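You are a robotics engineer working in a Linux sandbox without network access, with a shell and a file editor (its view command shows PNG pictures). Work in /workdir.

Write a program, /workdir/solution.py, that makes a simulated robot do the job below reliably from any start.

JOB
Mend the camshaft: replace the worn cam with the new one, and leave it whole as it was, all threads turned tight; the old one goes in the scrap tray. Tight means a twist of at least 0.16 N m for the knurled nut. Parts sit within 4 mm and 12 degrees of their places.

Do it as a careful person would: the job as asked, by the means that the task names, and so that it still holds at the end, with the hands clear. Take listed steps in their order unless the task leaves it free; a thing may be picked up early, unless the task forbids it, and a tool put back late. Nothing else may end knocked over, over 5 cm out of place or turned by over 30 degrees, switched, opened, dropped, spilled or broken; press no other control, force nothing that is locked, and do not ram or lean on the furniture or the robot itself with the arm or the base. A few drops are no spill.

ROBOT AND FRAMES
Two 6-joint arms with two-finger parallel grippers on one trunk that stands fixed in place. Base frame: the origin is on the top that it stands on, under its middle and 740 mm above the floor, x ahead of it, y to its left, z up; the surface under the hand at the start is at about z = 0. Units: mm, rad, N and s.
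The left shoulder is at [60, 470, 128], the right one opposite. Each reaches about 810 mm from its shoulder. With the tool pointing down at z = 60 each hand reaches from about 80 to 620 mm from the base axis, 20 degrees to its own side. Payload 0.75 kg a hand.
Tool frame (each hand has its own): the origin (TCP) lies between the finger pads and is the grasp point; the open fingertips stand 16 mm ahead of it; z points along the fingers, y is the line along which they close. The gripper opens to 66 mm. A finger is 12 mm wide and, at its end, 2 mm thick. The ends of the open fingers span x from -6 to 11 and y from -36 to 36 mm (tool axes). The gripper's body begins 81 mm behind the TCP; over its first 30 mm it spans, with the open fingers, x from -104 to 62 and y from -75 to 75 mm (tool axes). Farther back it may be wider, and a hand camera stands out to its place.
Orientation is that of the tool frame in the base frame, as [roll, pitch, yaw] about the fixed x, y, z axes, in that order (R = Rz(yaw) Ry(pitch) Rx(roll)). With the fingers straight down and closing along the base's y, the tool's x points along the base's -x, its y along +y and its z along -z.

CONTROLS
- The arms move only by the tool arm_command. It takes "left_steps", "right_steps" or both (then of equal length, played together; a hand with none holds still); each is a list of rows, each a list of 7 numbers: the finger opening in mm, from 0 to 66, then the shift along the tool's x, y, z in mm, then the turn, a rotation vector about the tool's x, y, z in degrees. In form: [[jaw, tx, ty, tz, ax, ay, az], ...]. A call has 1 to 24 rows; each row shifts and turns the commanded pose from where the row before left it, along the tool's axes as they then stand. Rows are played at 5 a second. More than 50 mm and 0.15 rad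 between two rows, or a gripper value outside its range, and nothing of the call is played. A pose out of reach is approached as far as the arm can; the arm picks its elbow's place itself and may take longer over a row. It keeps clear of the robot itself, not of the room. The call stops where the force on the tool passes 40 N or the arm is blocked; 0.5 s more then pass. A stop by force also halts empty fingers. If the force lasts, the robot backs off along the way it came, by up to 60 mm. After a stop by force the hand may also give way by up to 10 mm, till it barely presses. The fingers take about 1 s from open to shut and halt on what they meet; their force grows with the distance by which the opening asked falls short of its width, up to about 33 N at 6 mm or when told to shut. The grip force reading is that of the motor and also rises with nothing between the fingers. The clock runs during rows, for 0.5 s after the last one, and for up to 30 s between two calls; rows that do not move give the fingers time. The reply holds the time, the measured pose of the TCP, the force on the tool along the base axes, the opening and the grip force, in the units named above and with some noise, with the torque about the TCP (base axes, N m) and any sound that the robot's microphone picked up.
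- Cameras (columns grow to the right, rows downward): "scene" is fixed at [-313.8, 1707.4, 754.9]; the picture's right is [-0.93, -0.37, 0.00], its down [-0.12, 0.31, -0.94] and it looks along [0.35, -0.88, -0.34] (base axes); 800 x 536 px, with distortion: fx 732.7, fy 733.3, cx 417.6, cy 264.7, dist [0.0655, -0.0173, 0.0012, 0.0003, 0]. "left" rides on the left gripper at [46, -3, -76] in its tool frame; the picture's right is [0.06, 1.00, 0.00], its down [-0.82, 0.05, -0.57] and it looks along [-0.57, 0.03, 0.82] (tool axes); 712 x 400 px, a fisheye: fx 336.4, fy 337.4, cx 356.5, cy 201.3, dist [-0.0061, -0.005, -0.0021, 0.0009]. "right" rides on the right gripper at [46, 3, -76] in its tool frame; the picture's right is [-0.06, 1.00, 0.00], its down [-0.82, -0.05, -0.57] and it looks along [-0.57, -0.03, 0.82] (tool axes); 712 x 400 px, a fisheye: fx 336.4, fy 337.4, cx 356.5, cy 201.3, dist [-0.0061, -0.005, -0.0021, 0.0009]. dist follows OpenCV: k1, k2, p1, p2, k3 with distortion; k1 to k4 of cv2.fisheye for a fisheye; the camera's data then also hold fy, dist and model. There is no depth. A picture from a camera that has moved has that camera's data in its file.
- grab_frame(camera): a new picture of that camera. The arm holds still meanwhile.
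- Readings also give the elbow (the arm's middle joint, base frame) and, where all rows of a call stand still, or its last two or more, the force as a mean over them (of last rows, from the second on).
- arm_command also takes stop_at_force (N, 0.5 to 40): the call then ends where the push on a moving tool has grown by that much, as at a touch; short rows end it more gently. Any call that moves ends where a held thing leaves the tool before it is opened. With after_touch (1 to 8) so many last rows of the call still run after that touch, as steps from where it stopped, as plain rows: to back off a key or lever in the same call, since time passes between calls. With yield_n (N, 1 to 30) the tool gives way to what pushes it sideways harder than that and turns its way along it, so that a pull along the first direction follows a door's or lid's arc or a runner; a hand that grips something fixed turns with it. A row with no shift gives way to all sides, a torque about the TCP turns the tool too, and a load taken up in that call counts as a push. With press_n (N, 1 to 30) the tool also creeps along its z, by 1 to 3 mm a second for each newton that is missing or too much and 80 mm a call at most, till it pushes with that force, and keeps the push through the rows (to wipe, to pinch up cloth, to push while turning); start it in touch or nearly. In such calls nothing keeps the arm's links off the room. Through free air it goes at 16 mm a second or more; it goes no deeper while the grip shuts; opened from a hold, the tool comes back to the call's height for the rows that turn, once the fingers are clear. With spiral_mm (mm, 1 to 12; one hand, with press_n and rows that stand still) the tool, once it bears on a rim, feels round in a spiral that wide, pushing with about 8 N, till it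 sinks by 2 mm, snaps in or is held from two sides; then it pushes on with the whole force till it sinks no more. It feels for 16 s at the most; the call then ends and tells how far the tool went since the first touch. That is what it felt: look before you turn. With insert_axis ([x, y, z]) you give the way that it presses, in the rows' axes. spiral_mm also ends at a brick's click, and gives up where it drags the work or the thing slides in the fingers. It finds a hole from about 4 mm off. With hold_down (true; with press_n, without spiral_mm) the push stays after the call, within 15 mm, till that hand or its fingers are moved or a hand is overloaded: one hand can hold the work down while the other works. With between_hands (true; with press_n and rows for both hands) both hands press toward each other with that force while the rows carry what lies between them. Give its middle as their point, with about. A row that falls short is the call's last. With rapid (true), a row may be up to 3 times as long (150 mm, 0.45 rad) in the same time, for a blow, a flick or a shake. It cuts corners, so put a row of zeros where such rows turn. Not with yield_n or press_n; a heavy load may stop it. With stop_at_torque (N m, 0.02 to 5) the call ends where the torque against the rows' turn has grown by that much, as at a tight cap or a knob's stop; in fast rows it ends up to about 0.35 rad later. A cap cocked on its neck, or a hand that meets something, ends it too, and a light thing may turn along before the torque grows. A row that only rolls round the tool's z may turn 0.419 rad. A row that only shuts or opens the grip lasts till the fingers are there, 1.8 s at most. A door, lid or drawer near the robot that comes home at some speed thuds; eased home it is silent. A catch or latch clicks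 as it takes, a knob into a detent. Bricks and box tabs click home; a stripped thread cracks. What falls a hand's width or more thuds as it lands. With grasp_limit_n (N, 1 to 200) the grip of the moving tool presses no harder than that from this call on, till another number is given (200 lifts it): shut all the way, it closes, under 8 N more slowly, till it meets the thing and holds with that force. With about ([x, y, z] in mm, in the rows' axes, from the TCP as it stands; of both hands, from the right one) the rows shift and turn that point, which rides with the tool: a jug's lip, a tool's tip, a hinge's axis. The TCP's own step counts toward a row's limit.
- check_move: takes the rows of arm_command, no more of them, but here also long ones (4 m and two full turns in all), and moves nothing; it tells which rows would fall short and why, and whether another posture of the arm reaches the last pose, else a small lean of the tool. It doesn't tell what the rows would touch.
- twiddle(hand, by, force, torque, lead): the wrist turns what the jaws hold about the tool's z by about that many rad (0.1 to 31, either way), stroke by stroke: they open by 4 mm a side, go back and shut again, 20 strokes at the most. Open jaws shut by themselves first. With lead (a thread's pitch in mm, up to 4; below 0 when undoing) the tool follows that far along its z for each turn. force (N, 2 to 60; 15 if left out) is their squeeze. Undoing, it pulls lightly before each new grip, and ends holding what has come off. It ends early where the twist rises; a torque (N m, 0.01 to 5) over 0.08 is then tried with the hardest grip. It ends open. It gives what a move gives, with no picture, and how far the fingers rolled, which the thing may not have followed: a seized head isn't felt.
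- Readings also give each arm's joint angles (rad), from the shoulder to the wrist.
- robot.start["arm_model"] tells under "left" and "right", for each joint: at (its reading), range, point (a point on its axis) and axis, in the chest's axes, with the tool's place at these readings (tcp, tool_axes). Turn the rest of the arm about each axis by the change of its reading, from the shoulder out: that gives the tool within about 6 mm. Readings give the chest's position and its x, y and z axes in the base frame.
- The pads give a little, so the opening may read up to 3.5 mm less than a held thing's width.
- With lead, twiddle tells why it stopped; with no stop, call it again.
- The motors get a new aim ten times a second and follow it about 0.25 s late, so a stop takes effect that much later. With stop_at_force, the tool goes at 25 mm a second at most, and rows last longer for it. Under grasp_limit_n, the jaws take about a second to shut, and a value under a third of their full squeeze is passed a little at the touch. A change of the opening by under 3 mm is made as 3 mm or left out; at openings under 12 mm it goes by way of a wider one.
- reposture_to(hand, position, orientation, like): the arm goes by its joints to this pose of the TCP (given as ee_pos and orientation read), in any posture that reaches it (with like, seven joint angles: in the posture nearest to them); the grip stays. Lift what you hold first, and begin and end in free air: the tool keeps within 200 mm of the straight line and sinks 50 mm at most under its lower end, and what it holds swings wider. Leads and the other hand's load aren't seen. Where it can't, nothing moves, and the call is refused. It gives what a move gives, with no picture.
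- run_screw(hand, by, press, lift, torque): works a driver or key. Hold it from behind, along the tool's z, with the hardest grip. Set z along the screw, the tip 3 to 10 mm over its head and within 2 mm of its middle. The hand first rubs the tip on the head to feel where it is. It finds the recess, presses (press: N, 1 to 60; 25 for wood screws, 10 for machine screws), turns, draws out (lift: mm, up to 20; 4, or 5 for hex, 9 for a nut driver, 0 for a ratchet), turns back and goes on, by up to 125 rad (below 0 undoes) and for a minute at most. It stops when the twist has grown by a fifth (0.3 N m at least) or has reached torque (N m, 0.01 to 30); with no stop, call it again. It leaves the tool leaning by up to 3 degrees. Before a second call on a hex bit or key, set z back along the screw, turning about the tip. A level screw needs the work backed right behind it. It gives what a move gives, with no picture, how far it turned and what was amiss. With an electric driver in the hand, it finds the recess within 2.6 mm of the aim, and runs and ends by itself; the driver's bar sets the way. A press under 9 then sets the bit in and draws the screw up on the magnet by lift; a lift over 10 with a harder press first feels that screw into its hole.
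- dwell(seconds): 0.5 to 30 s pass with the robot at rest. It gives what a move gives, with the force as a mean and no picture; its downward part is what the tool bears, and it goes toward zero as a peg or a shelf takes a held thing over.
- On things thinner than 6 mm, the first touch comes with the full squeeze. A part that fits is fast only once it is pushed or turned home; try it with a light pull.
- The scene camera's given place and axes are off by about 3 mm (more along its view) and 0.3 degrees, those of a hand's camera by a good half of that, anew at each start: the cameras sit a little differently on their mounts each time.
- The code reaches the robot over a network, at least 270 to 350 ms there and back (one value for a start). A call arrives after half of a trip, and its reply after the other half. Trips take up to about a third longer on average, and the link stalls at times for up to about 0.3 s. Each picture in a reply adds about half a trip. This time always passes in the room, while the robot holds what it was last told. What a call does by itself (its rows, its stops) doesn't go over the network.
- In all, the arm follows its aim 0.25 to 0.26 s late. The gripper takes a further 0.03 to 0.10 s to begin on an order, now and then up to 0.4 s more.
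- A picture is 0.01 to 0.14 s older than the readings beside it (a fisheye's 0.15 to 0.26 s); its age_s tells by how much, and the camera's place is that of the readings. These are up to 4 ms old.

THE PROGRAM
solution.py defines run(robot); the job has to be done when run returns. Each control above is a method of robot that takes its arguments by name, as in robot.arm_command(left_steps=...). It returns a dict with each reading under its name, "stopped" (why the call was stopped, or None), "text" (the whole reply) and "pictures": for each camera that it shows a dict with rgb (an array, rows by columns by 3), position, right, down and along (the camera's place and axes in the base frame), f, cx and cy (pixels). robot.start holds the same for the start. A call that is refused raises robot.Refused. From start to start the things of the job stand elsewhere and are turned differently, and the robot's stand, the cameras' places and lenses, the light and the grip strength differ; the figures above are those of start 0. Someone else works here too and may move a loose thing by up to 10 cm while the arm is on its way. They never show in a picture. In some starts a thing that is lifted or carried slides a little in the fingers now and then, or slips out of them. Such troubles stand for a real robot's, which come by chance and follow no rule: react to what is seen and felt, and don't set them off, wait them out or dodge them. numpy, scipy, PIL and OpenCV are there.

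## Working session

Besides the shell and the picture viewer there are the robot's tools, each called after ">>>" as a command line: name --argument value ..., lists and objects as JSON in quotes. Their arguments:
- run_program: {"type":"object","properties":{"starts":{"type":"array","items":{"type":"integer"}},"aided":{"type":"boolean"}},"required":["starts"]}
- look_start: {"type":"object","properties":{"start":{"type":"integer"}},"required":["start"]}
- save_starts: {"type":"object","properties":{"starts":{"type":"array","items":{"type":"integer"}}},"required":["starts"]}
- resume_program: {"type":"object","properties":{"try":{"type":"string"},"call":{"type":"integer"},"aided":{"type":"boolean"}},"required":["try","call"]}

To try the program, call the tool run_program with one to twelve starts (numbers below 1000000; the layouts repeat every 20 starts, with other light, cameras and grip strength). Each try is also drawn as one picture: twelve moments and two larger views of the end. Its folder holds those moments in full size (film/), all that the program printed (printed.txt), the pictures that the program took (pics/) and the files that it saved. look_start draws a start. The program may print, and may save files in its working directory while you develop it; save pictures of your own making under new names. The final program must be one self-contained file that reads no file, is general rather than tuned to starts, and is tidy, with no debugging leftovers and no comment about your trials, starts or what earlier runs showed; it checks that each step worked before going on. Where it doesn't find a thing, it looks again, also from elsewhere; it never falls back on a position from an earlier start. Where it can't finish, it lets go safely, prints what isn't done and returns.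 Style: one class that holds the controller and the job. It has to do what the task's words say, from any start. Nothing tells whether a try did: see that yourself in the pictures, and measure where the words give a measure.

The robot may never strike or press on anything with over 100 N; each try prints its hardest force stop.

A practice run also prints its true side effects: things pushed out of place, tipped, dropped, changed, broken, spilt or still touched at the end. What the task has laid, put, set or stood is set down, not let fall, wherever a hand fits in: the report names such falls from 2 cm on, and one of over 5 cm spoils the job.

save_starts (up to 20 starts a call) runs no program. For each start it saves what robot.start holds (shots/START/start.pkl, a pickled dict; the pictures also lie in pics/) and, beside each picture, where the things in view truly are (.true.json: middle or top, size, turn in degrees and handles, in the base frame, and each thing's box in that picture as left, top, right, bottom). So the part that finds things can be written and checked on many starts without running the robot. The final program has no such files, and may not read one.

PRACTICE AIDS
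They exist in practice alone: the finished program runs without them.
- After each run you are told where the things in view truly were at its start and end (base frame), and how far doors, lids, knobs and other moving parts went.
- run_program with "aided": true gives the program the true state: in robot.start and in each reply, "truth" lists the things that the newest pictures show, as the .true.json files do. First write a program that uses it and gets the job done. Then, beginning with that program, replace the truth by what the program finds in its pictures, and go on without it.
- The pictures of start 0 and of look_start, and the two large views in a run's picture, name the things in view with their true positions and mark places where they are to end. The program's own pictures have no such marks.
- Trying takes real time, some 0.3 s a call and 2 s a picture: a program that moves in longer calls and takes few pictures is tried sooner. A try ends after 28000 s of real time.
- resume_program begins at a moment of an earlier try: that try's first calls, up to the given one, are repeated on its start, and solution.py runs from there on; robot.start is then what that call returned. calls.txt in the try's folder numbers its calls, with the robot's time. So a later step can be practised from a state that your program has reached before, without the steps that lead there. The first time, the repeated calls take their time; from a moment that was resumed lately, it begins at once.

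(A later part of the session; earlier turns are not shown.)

View /workdir/v/sc0.jpg

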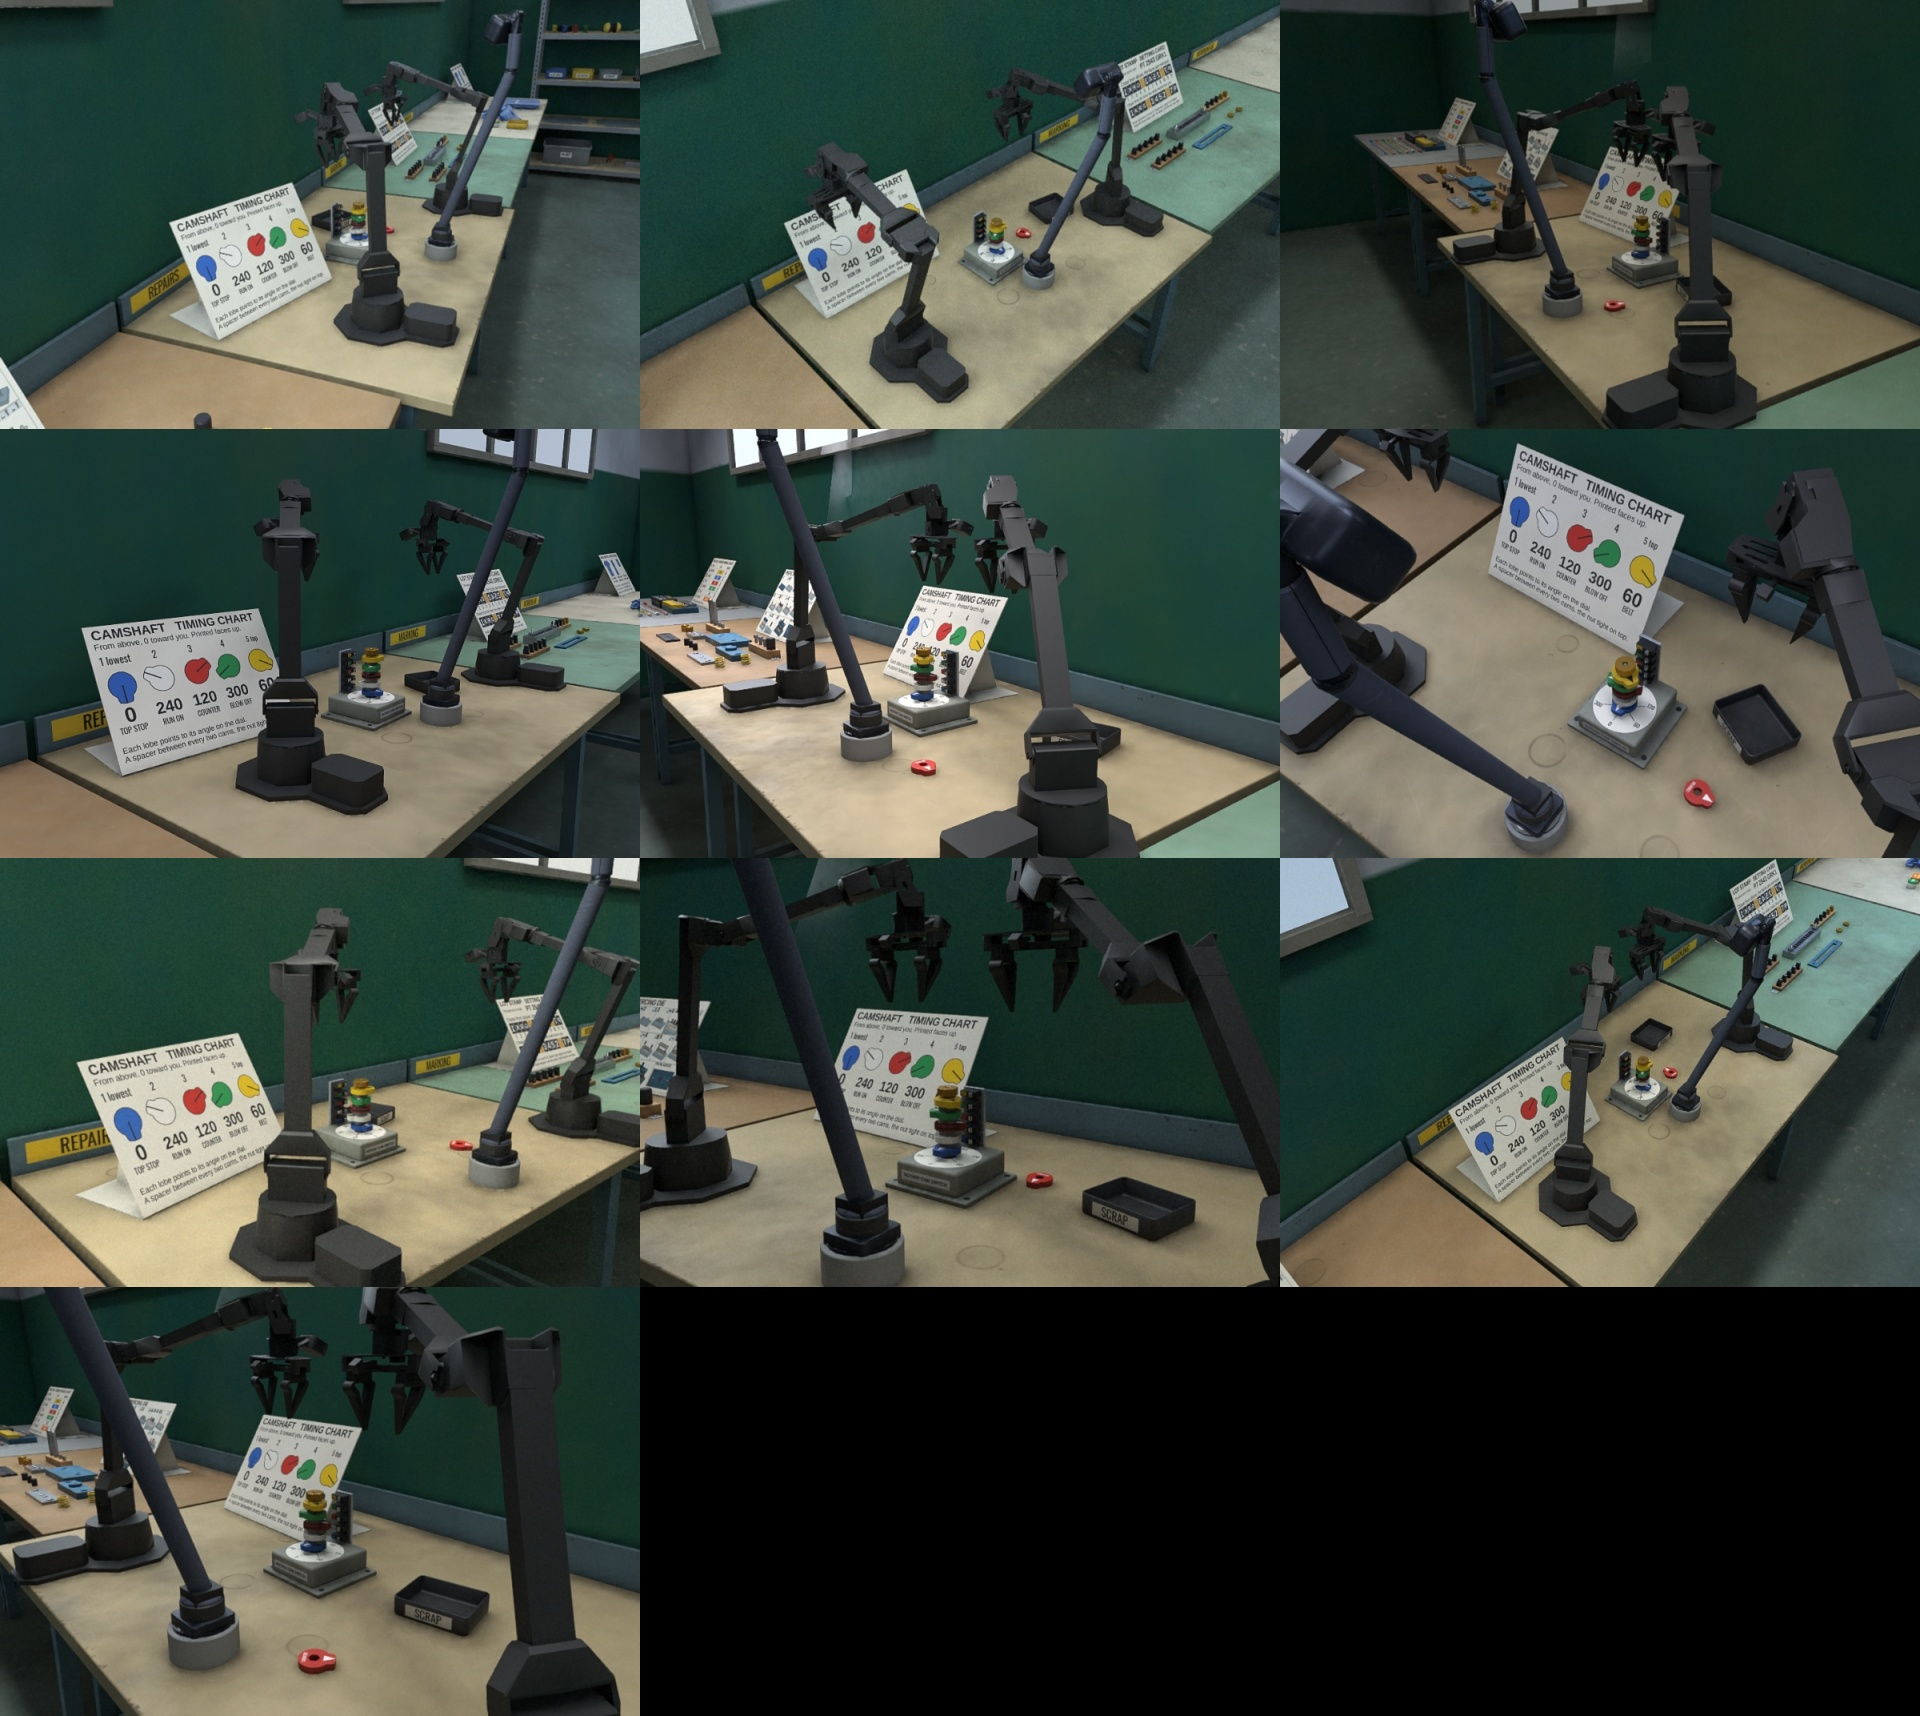

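View /workdir/v/sc1.jpg

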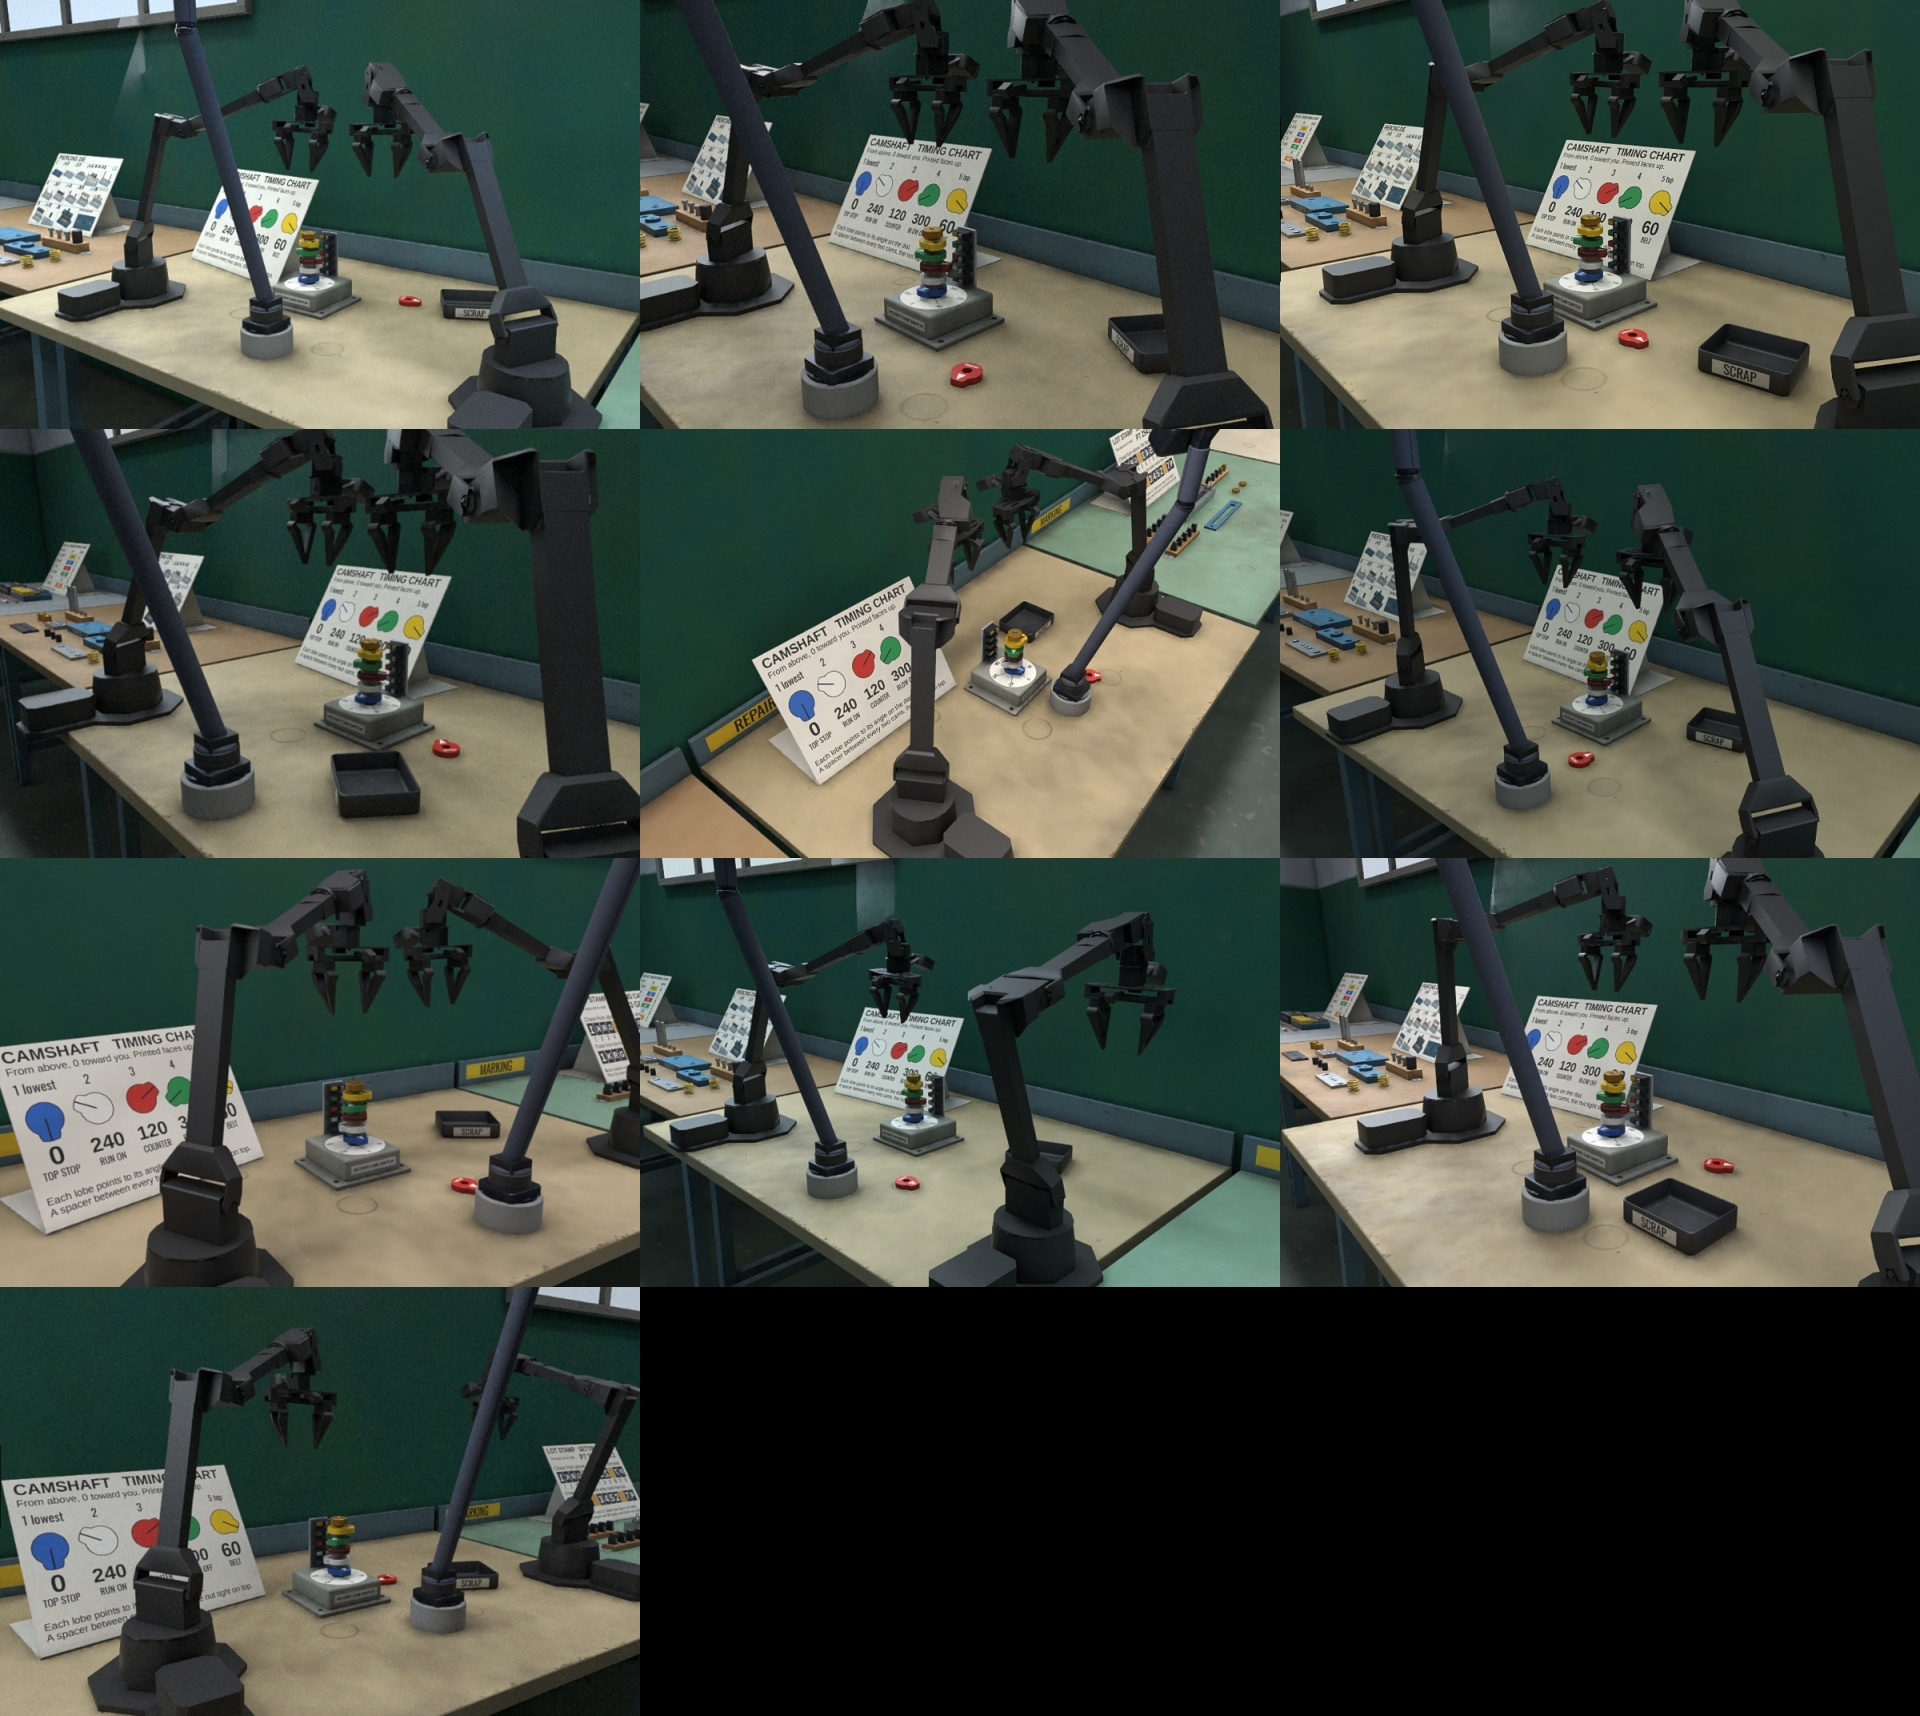

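```bash
cd /workdir; cat > solution.py <<'EOF'
import numpy as np, pickle, os, time
from scipy.spatial.transform import Rotation as Rot

def pose(r, h):
    return np.array(r[h+'_ee_pos'], float), Rot.from_euler('xyz', r[h+'_orientation']).as_matrix()
def down(yaw, tilt=0):
    return Rot.from_euler('z', yaw, degrees=True).as_matrix() @ np.diag([-1.,1,-1]) @ Rot.from_euler('y', tilt, degrees=True).as_matrix()
class X:
    def __init__(s, robot):
        s.r = robot; s.last = robot.start
        s.cmd = {h: pose(robot.start, h) for h in ('left','right')}
        s.log = []
    def go(s, h, p, R, jaw=66, step=30, **kw):
        p0, R0 = s.cmd[h]; p = np.array(p, float)
        rv = Rot.from_matrix(R0.T @ R).as_rotvec()
        n = int(max(1, np.ceil(np.linalg.norm(p-p0)/step), np.ceil(np.linalg.norm(rv)/0.14)))
        rows = []
        for i in range(n):
            Ri = R0 @ Rot.from_rotvec(rv*i/n).as_matrix()
            rows.append([jaw, *(Ri.T @ (p-p0)/n), *np.degrees(rv/n)])
        rows += [[jaw,0,0,0,0,0,0]]*2
        for i in range(0, len(rows), 24):
            s.last = s.r.arm_command(**{h+'_steps': [[float(x) for x in r] for r in rows[i:i+24]]}, **kw)
        s.cmd[h] = (p, R)
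        q, Q = pose(s.last, h)
        print(h, 't', s.last['time'], 'cmd', p.round(1), 'err', (q-p).round(1), np.degrees(Rot.from_matrix(Q@R.T).as_rotvec()).round(2), s.last['stopped'], s.last[h+'_contact_force'], list(s.last.get('pictures',{})))
    def snap(s, c):
        r = s.r.grab_frame(camera=c)
        s.log.append(r)
        return r
def run(robot):
    print(os.getcwd(), os.listdir('.'), [a for a in dir(robot) if not a.startswith('_')])
    x = X(robot)
    print(robot.start.get('truth'))
    S = np.array([245., 90, 0])
    x.go('left', [250, 400, 340], down(0))
    print(x.last['text'])
    for yaw, p, t in [(0,[220,90,260],0),(0,[245,90,215],0),(0,[170,90,200],0),(90,[245,90,260],0),(90,[245,90,205],0),(90,[245,20,200],0),(90,[245,-10,120],0),(90,[245,-10,150],-30),(45,[170,20,150],-30),(45,[170,20,250],0), (90,[215,-130,150],0),(90,[215,-130,60],0),(90,[215,-130,30],0),(90,[215,-130,250],0)]:
        x.go('right', p, down(yaw, t))
        r = x.snap('right')
    print(r['text'], r.keys())
    pickle.dump(x.log, open('log.pkl','wb'))
EOF
```

```text
(no output)
```

>>> run_program --starts '[0]' --aided true

```text
start 0: the program ran to its end; ended at 42 s after 29 calls; force stops 0; side effects: none; picture: runs/002_start0/film.png
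truly, at the start (base frame, mm): blue cam middle [241.0, 90.0, 65.0], turned -90.0 degrees; cam spacer middle [245.0, 90.0, 76.0], turned -90.0 degrees; white cam middle [247.0, 93.0, 86.0], turned 150.0 degrees; cam spacer middle [245.0, 90.0, 97.0], turned -90.0 degrees; new cam middle [215.0, -130.0, 6.0], turned 144.0 degrees; green cam middle [243.0, 93.0, 128.0], turned -150.0 degrees; cam spacer middle [245.0, 90.0, 138.0], turned -90.0 degrees; yellow cam middle [243.0, 87.0, 149.0], turned -30.0 degrees; knurled nut middle [245.0, 90.0, 165.0], turned -90.0 degrees; worn cam middle [247.0, 87.0, 107.0], turned 30.0 degrees; scrap tray top [415.0, -130.0, 4.0], turned -110.0 degrees; cam switch housing middle [257.0, 90.0, 85.0], turned -90.0 degrees; timing chart middle [410.0, 460.0, 133.0], turned -108.0 degrees
truly, at the end (base frame, mm): blue cam middle [241.0, 90.0, 65.0], turned -90.0 degrees; cam spacer middle [245.0, 90.0, 76.0], turned -90.0 degrees; white cam middle [247.0, 93.0, 86.0], turned 150.0 degrees; cam spacer middle [245.0, 90.0, 97.0], turned -90.0 degrees; new cam middle [215.0, -130.0, 6.0], turned 144.0 degrees; cam spacer middle [245.0, 90.0, 117.0], turned -90.0 degrees; green cam middle [243.0, 93.0, 128.0], turned -150.0 degrees; cam spacer middle [245.0, 90.0, 138.0], turned -90.0 degrees; yellow cam middle [243.0, 87.0, 149.0], turned -30.0 degrees; knurled nut middle [245.0, 90.0, 165.0], turned -90.0 degrees; worn cam middle [247.0, 87.0, 107.0], turned 30.0 degrees; scrap tray top [415.0, -130.0, 4.0], turned -110.0 degrees; timing chart middle [410.0, 460.0, 133.0], turned -108.0 degrees; scrap tray middle [415.0, -130.0, 18.0], turned -110.0 degrees; cam switch housing middle [257.0, 90.0, 85.0], turned -90.0 degrees
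': -108.0, 'tilt': 0, 'foot_top_z': [0.0, 265.0]}]
left t 2.7 cmd [250. 400. 340.] err [ 2.1 -0.2 -0.7] [-0.21 -0.11 -0.03] None [4.5, -1.8, 2.8] []
time: 2.7
left_ee_pos: [252.1, 399.8, 339.3]
left_orientation: [-3.138, 0.002, 3.141]
left_contact_force: [4.5, -1.8, 2.8]
left_mean force: [3.98, -1.72, 3.75]
left_torque: [-0.02, -0.18, 0.04]
left_width: 66.0
left_finger_force: 0.0
left_joint angles: [0.346, -0.438, 0.0, 1.62, 0.003, 1.958, 0.346]
left_elbow: [-8.9, 495.0, 425.0]
right_ee_pos: [300.8, -469.9, 325.2]
right_orientation: [3.142, -0.012, 3.138]
right_contact_force: [-0.3, 0.1, 0.0]
right_mean force: [-0.45, -0.3, -0.03]
right_torque: [0.09, -0.04, 0.05]
right_width: 66.0
right_finger_force: 0.0
right_joint angles: [0.0, -0.333, 0.0, 1.585, 0.0, 1.902, 0.002]
right_elbow: [18.0, -470.1, 431.0]
left joints allow a turn about the tool's z of: [3.316, -2.618]
chest position: [-0.1, 0.2, 127.9]
chest axes: [[1.0, 0.0, 0.0], [0.0, 1.0, 0.0], [0.0, 0.0, 1.0]]
right t 6.9 cmd [220.  90. 260.] err [ 15.3 -90.8   6.4] [-0.43 -0.11  0.09] None [-2.4, -6.2, -2.2] []
right t 9.0 cmd [245.  90. 215.] err [ 16.  -89.   -1.3] [-1.29  0.   -0.09] None [5.2, 12.3, 3.7] []
right t 11.4 cmd [170.  90. 200.] err [ 15.8 -91.4  -4.1] [-1.98 -0.12  0.32] None [3.1, 14.4, 4.0] []
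right t 15.2 cmd [245.  90. 260.] err [  6.7 -93.8  -0.1] [-0.7  -0.28 -6.48] None [-4.0, -7.0, -2.8] []
right t 17.4 cmd [245.  90. 205.] err [  9.2 -91.6  -7.5] [-1.44 -0.13 -6.31] None [5.8, 15.0, 3.9] []
right t 19.7 cmd [245.  20. 200.] err [  3.4 -92.1  -5.8] [-1.49 -0.01 -6.31] None [4.4, 9.8, 2.2] []
right t 22.1 cmd [245. -10. 120.] err [ -2.8 -90.4  -3.5] [-1.44 -0.01 -6.31] None [4.4, 7.8, 1.1] []
right t 24.6 cmd [245. -10. 150.] err [ -2.7 -92.4  -3.8] [-1.18  0.08 -5.79] None [3.3, 7.2, -0.1] []
right t 27.6 cmd [170.  20. 150.] err [  1.5 -90.2  -0.1] [-0.75 -0.55 -6.02] None [-0.5, -6.2, -1.5] []
right t 30.1 cmd [170.  20. 250.] err [  0.1 -87.1   0. ] [-0.67 -0.6  -6.18] None [-2.4, -7.6, -4.9] []
right t 33.3 cmd [ 215. -130.  150.] err [-16.5 -87.8   1.6] [-0.81 -0.16 -6.2 ] None [2.9, 6.1, 0.7] []
right t 35.6 cmd [ 215. -130.   60.] err [-14.9 -90.2   6.9] [ 0.15 -0.39 -6.2 ] None [0.5, 0.5, 4.1] []
right t 37.5 cmd [ 215. -130.   30.] err [-15.3 -90.3   6.8] [ 0.15 -0.39 -6.2 ] None [0.6, 1.0, 3.5] []
right t 40.8 cmd [ 215. -130.  250.] err [-14.3 -91.9  -4. ] [-1.2   0.03 -6.2 ] None [0.3, 0.6, -4.8] []
taken dict_keys(['stopped', 'text', 'taken', 'truth', 'pictures'])
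```

```bash
cd /workdir; ls -R runs | head -80; head -c 600 runs/002_start0/printed.txt; echo; cat runs/002_start0/calls.txt | cut -c1-300 | head -20
```

```text
runs:
002_start0

runs/002_start0:
calls.txt
film
film.png
log.pkl
pics
printed.txt
solution.py

runs/002_start0/film:
00_0s.png
01_7s.png
02_7s.png
03_15s.png
04_22s.png
05_22s.png
06_28s.png
07_28s.png
08_33s.png
09_41s.png
10_41s.png
11_42s.png

runs/002_start0/pics:
000_left.json
000_left.png
000_right.json
000_right.png
000_scene.json
000_scene.png
004_right.json
004_right.png
006_right.json
006_right.png
008_right.json
008_right.png
011_right.json
011_right.png
013_right.json
013_right.png
015_right.json
015_right.png
018_right.json
018_right.png
020_right.json
020_right.png
023_right.json
023_right.png
025_right.json
025_right.png
028_right.json
028_right.png
030_right.json
030_right.png
032_right.json
032_right.png
035_right.json
035_right.png
/workdir/runs/002_start0 ['.link', 'solution.py', 'printed.txt', 'pics'] ['Refused', 'start']
[{'name': 'blue cam', 'centre': [241.0, 90.0, 65.0], 'size': [46.0, 54.0, 11.0], 'yaw': -90.0, 'tilt': 0, 'foot_top_z': [60.0, 71.0]}, {'name': 'cam spacer', 'centre': [245.0, 90.0, 76.0], 'size': [32.0, 32.0, 10.0], 'yaw': -90.0, 'tilt': 0, 'foot_top_z': [71.0, 81.0]}, {'name': 'white cam', 'centre': [247.0, 93.0, 86.0], 'size': [46.0, 54.0, 11.0], 'yaw': 150.0, 'tilt': 0, 'foot_top_z': [81.0, 92.0]}, {'name': 'cam spacer', 'centre': [245.0, 90.0, 97.0], 'size': [32.0, 32.0, 10.0], 'yaw': -90.0, 'til
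1 2.7 s arm_command
2 6.9 s arm_command
3 7.2 s grab_frame
4 9.0 s arm_command
5 9.4 s grab_frame
6 11.4 s arm_command
7 11.8 s grab_frame
8 15.2 s arm_command
9 15.5 s grab_frame
10 17.4 s arm_command
11 17.7 s grab_frame
12 19.7 s arm_command
13 20.1 s grab_frame
14 22.1 s arm_command
15 22.4 s grab_frame
16 24.6 s arm_command
17 24.9 s grab_frame
18 27.6 s arm_command
19 27.9 s grab_frame
20 30.1 s arm_command
```

View /workdir/runs/002_start0/film.png

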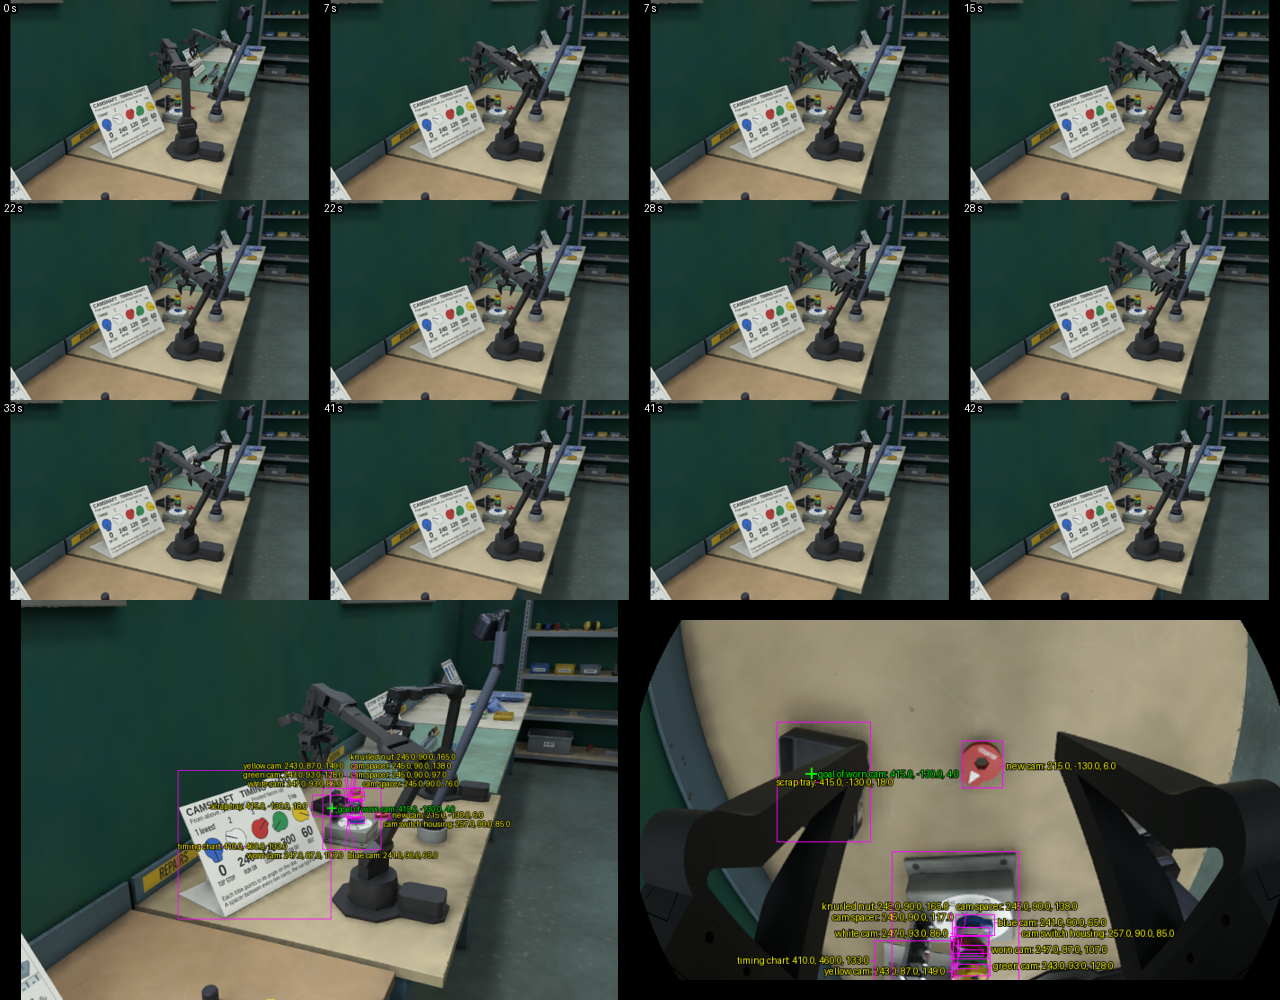

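```bash
cd /workdir; cat > mont.py <<'EOF'
import cv2,numpy as np,sys,glob
def mont(files,out,cols=2,scale=1.0,crop=None):
    ims=[]
    for f in files:
        im=cv2.imread(f) if isinstance(f,str) else f
        if crop: im=im[crop[1]:crop[3],crop[0]:crop[2]]
        im=cv2.resize(im,None,fx=scale,fy=scale,interpolation=cv2.INTER_CUBIC if scale>1 else cv2.INTER_AREA)
        if isinstance(f,str): cv2.putText(im,f.split('/')[-1],(3,14),0,0.5,(255,255,0),1)
        ims.append(im)
    h=max(i.shape[0] for i in ims); w=max(i.shape[1] for i in ims)
    ims=[cv2.copyMakeBorder(i,0,h-i.shape[0],0,w-i.shape[1],0) for i in ims]
    while len(ims)%cols: ims.append(ims[0]*0)
    cv2.imwrite(out,np.vstack([np.hstack(ims[i:i+cols]) for i in range(0,len(ims),cols)]))
if __name__=='__main__':
    mont(sys.argv[4:],sys.argv[1],int(sys.argv[2]),float(sys.argv[3]))
EOF
python3 mont.py v/a.jpg 2 1 runs/002_start0/pics/0{11,13,15,18,28,30}_right.png
```

```text
(no output)
```

View /workdir/v/a.jpg

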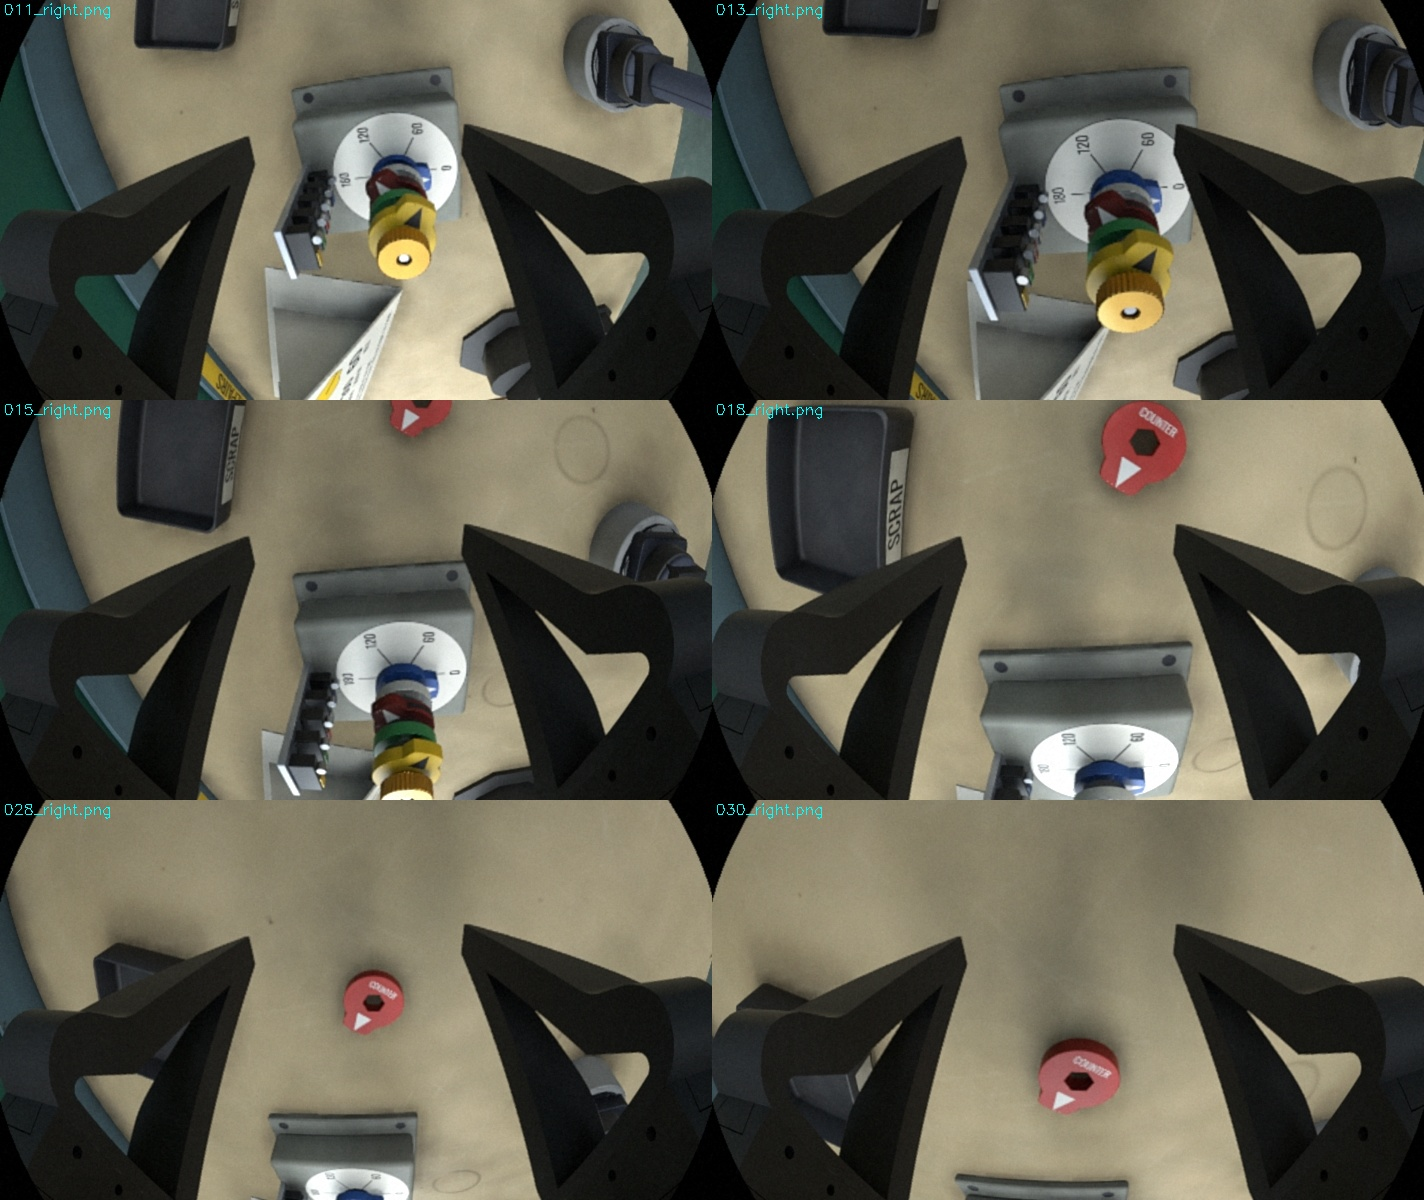

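```bash
cd /workdir; cat > devlib.py <<'EOF'
import numpy as np, pickle, os, time
from scipy.spatial.transform import Rotation as Rot

def pose(r, h):
    return np.array(r[h+'_ee_pos'], float), Rot.from_euler('xyz', r[h+'_orientation']).as_matrix()
def down(yaw, tilt=0):
    return Rot.from_euler('z', yaw, degrees=True).as_matrix() @ np.diag([-1.,1,-1]) @ Rot.from_euler('y', tilt, degrees=True).as_matrix()
class X:
    def __init__(s, robot):
        s.r = robot; s.last = robot.start
        s.cmd = {h: pose(robot.start, h) for h in ('left','right')}
        s.log = [('start', None, robot.start)]
        s.jaw = {'left':66,'right':66}
    def go(s, h, p, R, jaw=None, step=30, quiet=False, **kw):
        if jaw is None: jaw = s.jaw[h]
        s.jaw[h] = jaw
        p0, R0 = s.cmd[h]; p = np.array(p, float)
        rv = Rot.from_matrix(R0.T @ R).as_rotvec()
        n = int(max(1, np.ceil(np.linalg.norm(p-p0)/step), np.ceil(np.linalg.norm(rv)/0.14)))
        rows = []
        for i in range(n):
            Ri = R0 @ Rot.from_rotvec(rv*i/n).as_matrix()
            rows.append([jaw, *(Ri.T @ (p-p0)/n), *np.degrees(rv/n)])
        rows += [[jaw,0,0,0,0,0,0]]*2
        for i in range(0, len(rows), 24):
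            s.last = s.r.arm_command(**{h+'_steps': [[float(x) for x in r] for r in rows[i:i+24]]}, **kw)
        s.cmd[h] = (p, R)
        s.log.append(('go', (h,p,R), s.last))
        q, Q = pose(s.last, h)
        if not quiet: print(h, 't', s.last['time'], 'cmd', p.round(1), 'err', (q-p).round(1), np.degrees(Rot.from_matrix(Q@R.T).as_rotvec()).round(2), s.last['stopped'], s.last[h+'_contact_force'], [l for l in s.last['text'].split('\n') if not l.startswith(('time','left','right','chest'))])
    def snap(s, c):
        r = s.r.grab_frame(camera=c)
        s.log.append(('snap', c, r))
        return r
    def save(s):
        pickle.dump(s.log, open('log.pkl','wb'))
EOF
cat devlib.py > solution.py; cat >> solution.py <<'EOF'
def run(robot):
    x = X(robot)
    S = np.array([245., 90, 0])
    for yaw, d, z, t in [(0,40,300,0),(0,30,230,0),(0,0,210,0),(-30,0,210,0),(-60,0,210,0),(-90,0,210,0),(-120,0,210,0),(-150,0,210,0),(-180,0,210,0),(-180,-30,260,0),(-120,-30,260,0),(-60,-30,260,0),(0,-30,260,0),(30,-30,260,0),(60,-30,260,0),(60,0,210,0),(30,0,210,0),(0,-20,210,0),(-60,40,230,0),(-60,90,200,-15),(-60,90,150,-35),(-60,100,110,-45),(-90,100,110,-45),(-90,90,170,-45),(-60,70,190,-50),(-60,0,260,0)]:
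        u = np.array([np.cos(np.radians(yaw)), np.sin(np.radians(yaw)), 0])
        x.go('left', S - u*d + [0,0,z], down(yaw, t))
        x.snap('left')
    p = np.array([245.,90,260])
    for ax in range(3):
        for d in [2]*6+[-2]*12+[2]*6:
            p[ax]+=d
            x.go('left', p, down(-60), quiet=True)
    for j in (46,32,20,0):
        x.go('left', p, down(-60), jaw=j); x.go('left', p, down(-60), jaw=j); x.snap('left')
    x.go('left', [245,40,240], down(0), jaw=66)
    x.go('right', [245,-120,200], down(90,-50)); x.snap('right')
    x.go('left', [245,40,240], down(-90), jaw=66);  x.snap('right')
    x.save()
EOF
```

```text
(no output)
```

>>> run_program --starts '[0]'

```text
start 0: the program ran to its end; ended at 196 s after 141 calls; force stops 0; side effects: none; picture: runs/003_start0/film.png
truly, at the start (base frame, mm): blue cam middle [241.0, 90.0, 65.0], turned -90.0 degrees; cam spacer middle [245.0, 90.0, 76.0], turned -90.0 degrees; white cam middle [247.0, 93.0, 86.0], turned 150.0 degrees; cam spacer middle [245.0, 90.0, 97.0], turned -90.0 degrees; new cam middle [215.0, -130.0, 6.0], turned 144.0 degrees; green cam middle [243.0, 93.0, 128.0], turned -150.0 degrees; cam spacer middle [245.0, 90.0, 138.0], turned -90.0 degrees; yellow cam middle [243.0, 87.0, 149.0], turned -30.0 degrees; knurled nut middle [245.0, 90.0, 165.0], turned -90.0 degrees; worn cam middle [247.0, 87.0, 107.0], turned 30.0 degrees; scrap tray top [415.0, -130.0, 4.0], turned -110.0 degrees; cam switch housing middle [257.0, 90.0, 85.0], turned -90.0 degrees; timing chart middle [410.0, 460.0, 133.0], turned -108.0 degrees
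truly, at the end (base frame, mm): blue cam middle [241.0, 90.0, 65.0], turned -90.0 degrees; cam spacer middle [245.0, 90.0, 76.0], turned -90.0 degrees; white cam middle [247.0, 93.0, 86.0], turned 150.0 degrees; cam spacer middle [245.0, 90.0, 97.0], turned -90.0 degrees; new cam middle [215.0, -130.0, 6.0], turned 144.0 degrees; cam spacer middle [245.0, 90.0, 117.0], turned -90.0 degrees; green cam middle [243.0, 93.0, 128.0], turned -150.0 degrees; cam spacer middle [245.0, 90.0, 138.0], turned -90.0 degrees; yellow cam middle [243.0, 87.0, 149.0], turned -30.0 degrees; knurled nut middle [245.0, 90.0, 165.0], turned -90.0 degrees; worn cam middle [247.0, 87.0, 107.0], turned 30.0 degrees; scrap tray top [415.0, -130.0, 4.0], turned -110.0 degrees; cam switch housing middle [257.0, 90.0, 85.0], turned -90.0 degrees; scrap tray middle [415.0, -130.0, 18.0], turned -110.0 degrees
 90. 260.] err [ 0.5 -2.  -6.3] [ 0.89  0.4  -0.38] None [6.4, -10.6, 4.6] []
left t 36.5 cmd [271. 105. 260.] err [-0.8 -1.9 -5.1] [ 0.64  0.1  -0.29] None [5.7, -10.1, 4.5] []
left t 39.0 cmd [260. 116. 260.] err [ 2.3 -1.8 -5.1] [ 0.86  0.34 -0.09] None [5.8, -7.6, 3.4] []
left t 41.2 cmd [245.  90. 210.] err [-0.9  1.4  3.1] [-0.43 -0.52 -0.09] None [0.8, -0.1, 3.1] []
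left t 43.7 cmd [245.  90. 210.] err [-1.3  1.2 -0.1] [ 0.09 -0.08  0.23] None [-1.8, 3.2, -1.1] []
left t 46.3 cmd [265.  90. 210.] err [-0.9  1.8  1.2] [-0.09 -0.17  0.09] None [-4.1, 7.5, -3.0] []
left t 49.6 cmd [225.  124.6 230. ] err [ 2.6 -1.6 -3.3] [ 0.51 -0.08  0.38] None [4.2, -8.3, 1.4] []
left t 51.8 cmd [200.  167.9 200. ] err [ 1.3 -1.5  0.2] [0.58 0.23 0.12] None [3.8, -6.6, 1.9] []
left t 54.1 cmd [200.  167.9 150. ] err [ 2.5 -0.4  1.1] [ 0.39 -0.24  0.26] None [2.4, -5.4, 1.0] []
left t 56.3 cmd [195.  176.6 110. ] err [3.  0.3 3. ] [-0.22 -0.15  0.52] None [1.0, -3.1, 1.3] []
left t 57.8 cmd [245. 190. 110.] err [-46.2 -12.8   2.3] [-0.08 -0.55 28.2 ] None [0.3, -2.1, 1.7] []
left t 60.2 cmd [245. 180. 170.] err [-43.   -7.5  -5.7] [ 0.82 -0.33 28.31] None [0.4, -1.6, -4.9] []
left t 62.7 cmd [210.  150.6 190. ] err [-25.7 -19.7  -1.2] [ 0.13 -0.42 28.35] None [1.6, 5.1, -0.1] []
left t 65.8 cmd [245.  90. 260.] err [0.6 1.5 1. ] [ 0.06 -0.48 28.28] None [-3.9, 6.6, -5.6] []
left t 172.2 cmd [245.  90. 260.] err [-0.1 -0.7 -5.1] [ 0.76 -0.2  28.22] None [0.5, -1.3, 0.3] []
left t 173.7 cmd [245.  90. 260.] err [-0.1 -0.7 -4.8] [ 0.72 -0.16 28.22] None [0.5, -1.8, -0.2] []
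left t 175.8 cmd [245.  90. 260.] err [-0.3 -0.3 -3.7] [ 0.72 -0.16 28.22] None [-2.1, 3.2, -4.3] []
left t 177.3 cmd [245.  90. 260.] err [-0.3 -0.3 -3.4] [ 0.72 -0.16 28.22] None [-1.4, 3.1, -4.3] []
left t 179.5 cmd [245.  90. 260.] err [-0.3 -0.5 -3. ] [ 0.63 -0.24 28.22] None [-1.2, 1.5, -2.5] []
left t 180.9 cmd [245.  90. 260.] err [-0.3 -0.6 -2.7] [ 0.55 -0.16 28.22] None [-1.8, 2.4, -2.3] []
left t 183.1 cmd [245.  90. 260.] err [-0.1 -0.8 -2.3] [ 0.55 -0.16 28.22] None [-1.7, 2.5, -2.5] []
left t 184.5 cmd [245.  90. 260.] err [-0.1 -0.8 -2.1] [ 0.55 -0.16 28.22] None [-0.7, 1.7, -2.4] []
left t 187.8 cmd [245.  40. 240.] err [21.7  7.6  0. ] [ 0.16 -0.26 27.88] None [-3.1, 8.7, -5.0] []
right t 191.6 cmd [ 245. -120.  200.] err [-0.7  0.1 -4.3] [-0.78 -0.21  0.26] None [-3.5, -1.9, -0.3] []
left t 195.7 cmd [245.  40. 240.] err [23.8  5.9  1.4] [ 0.08 -0.31 28.32] None [-1.4, 4.0, -0.3] []
```

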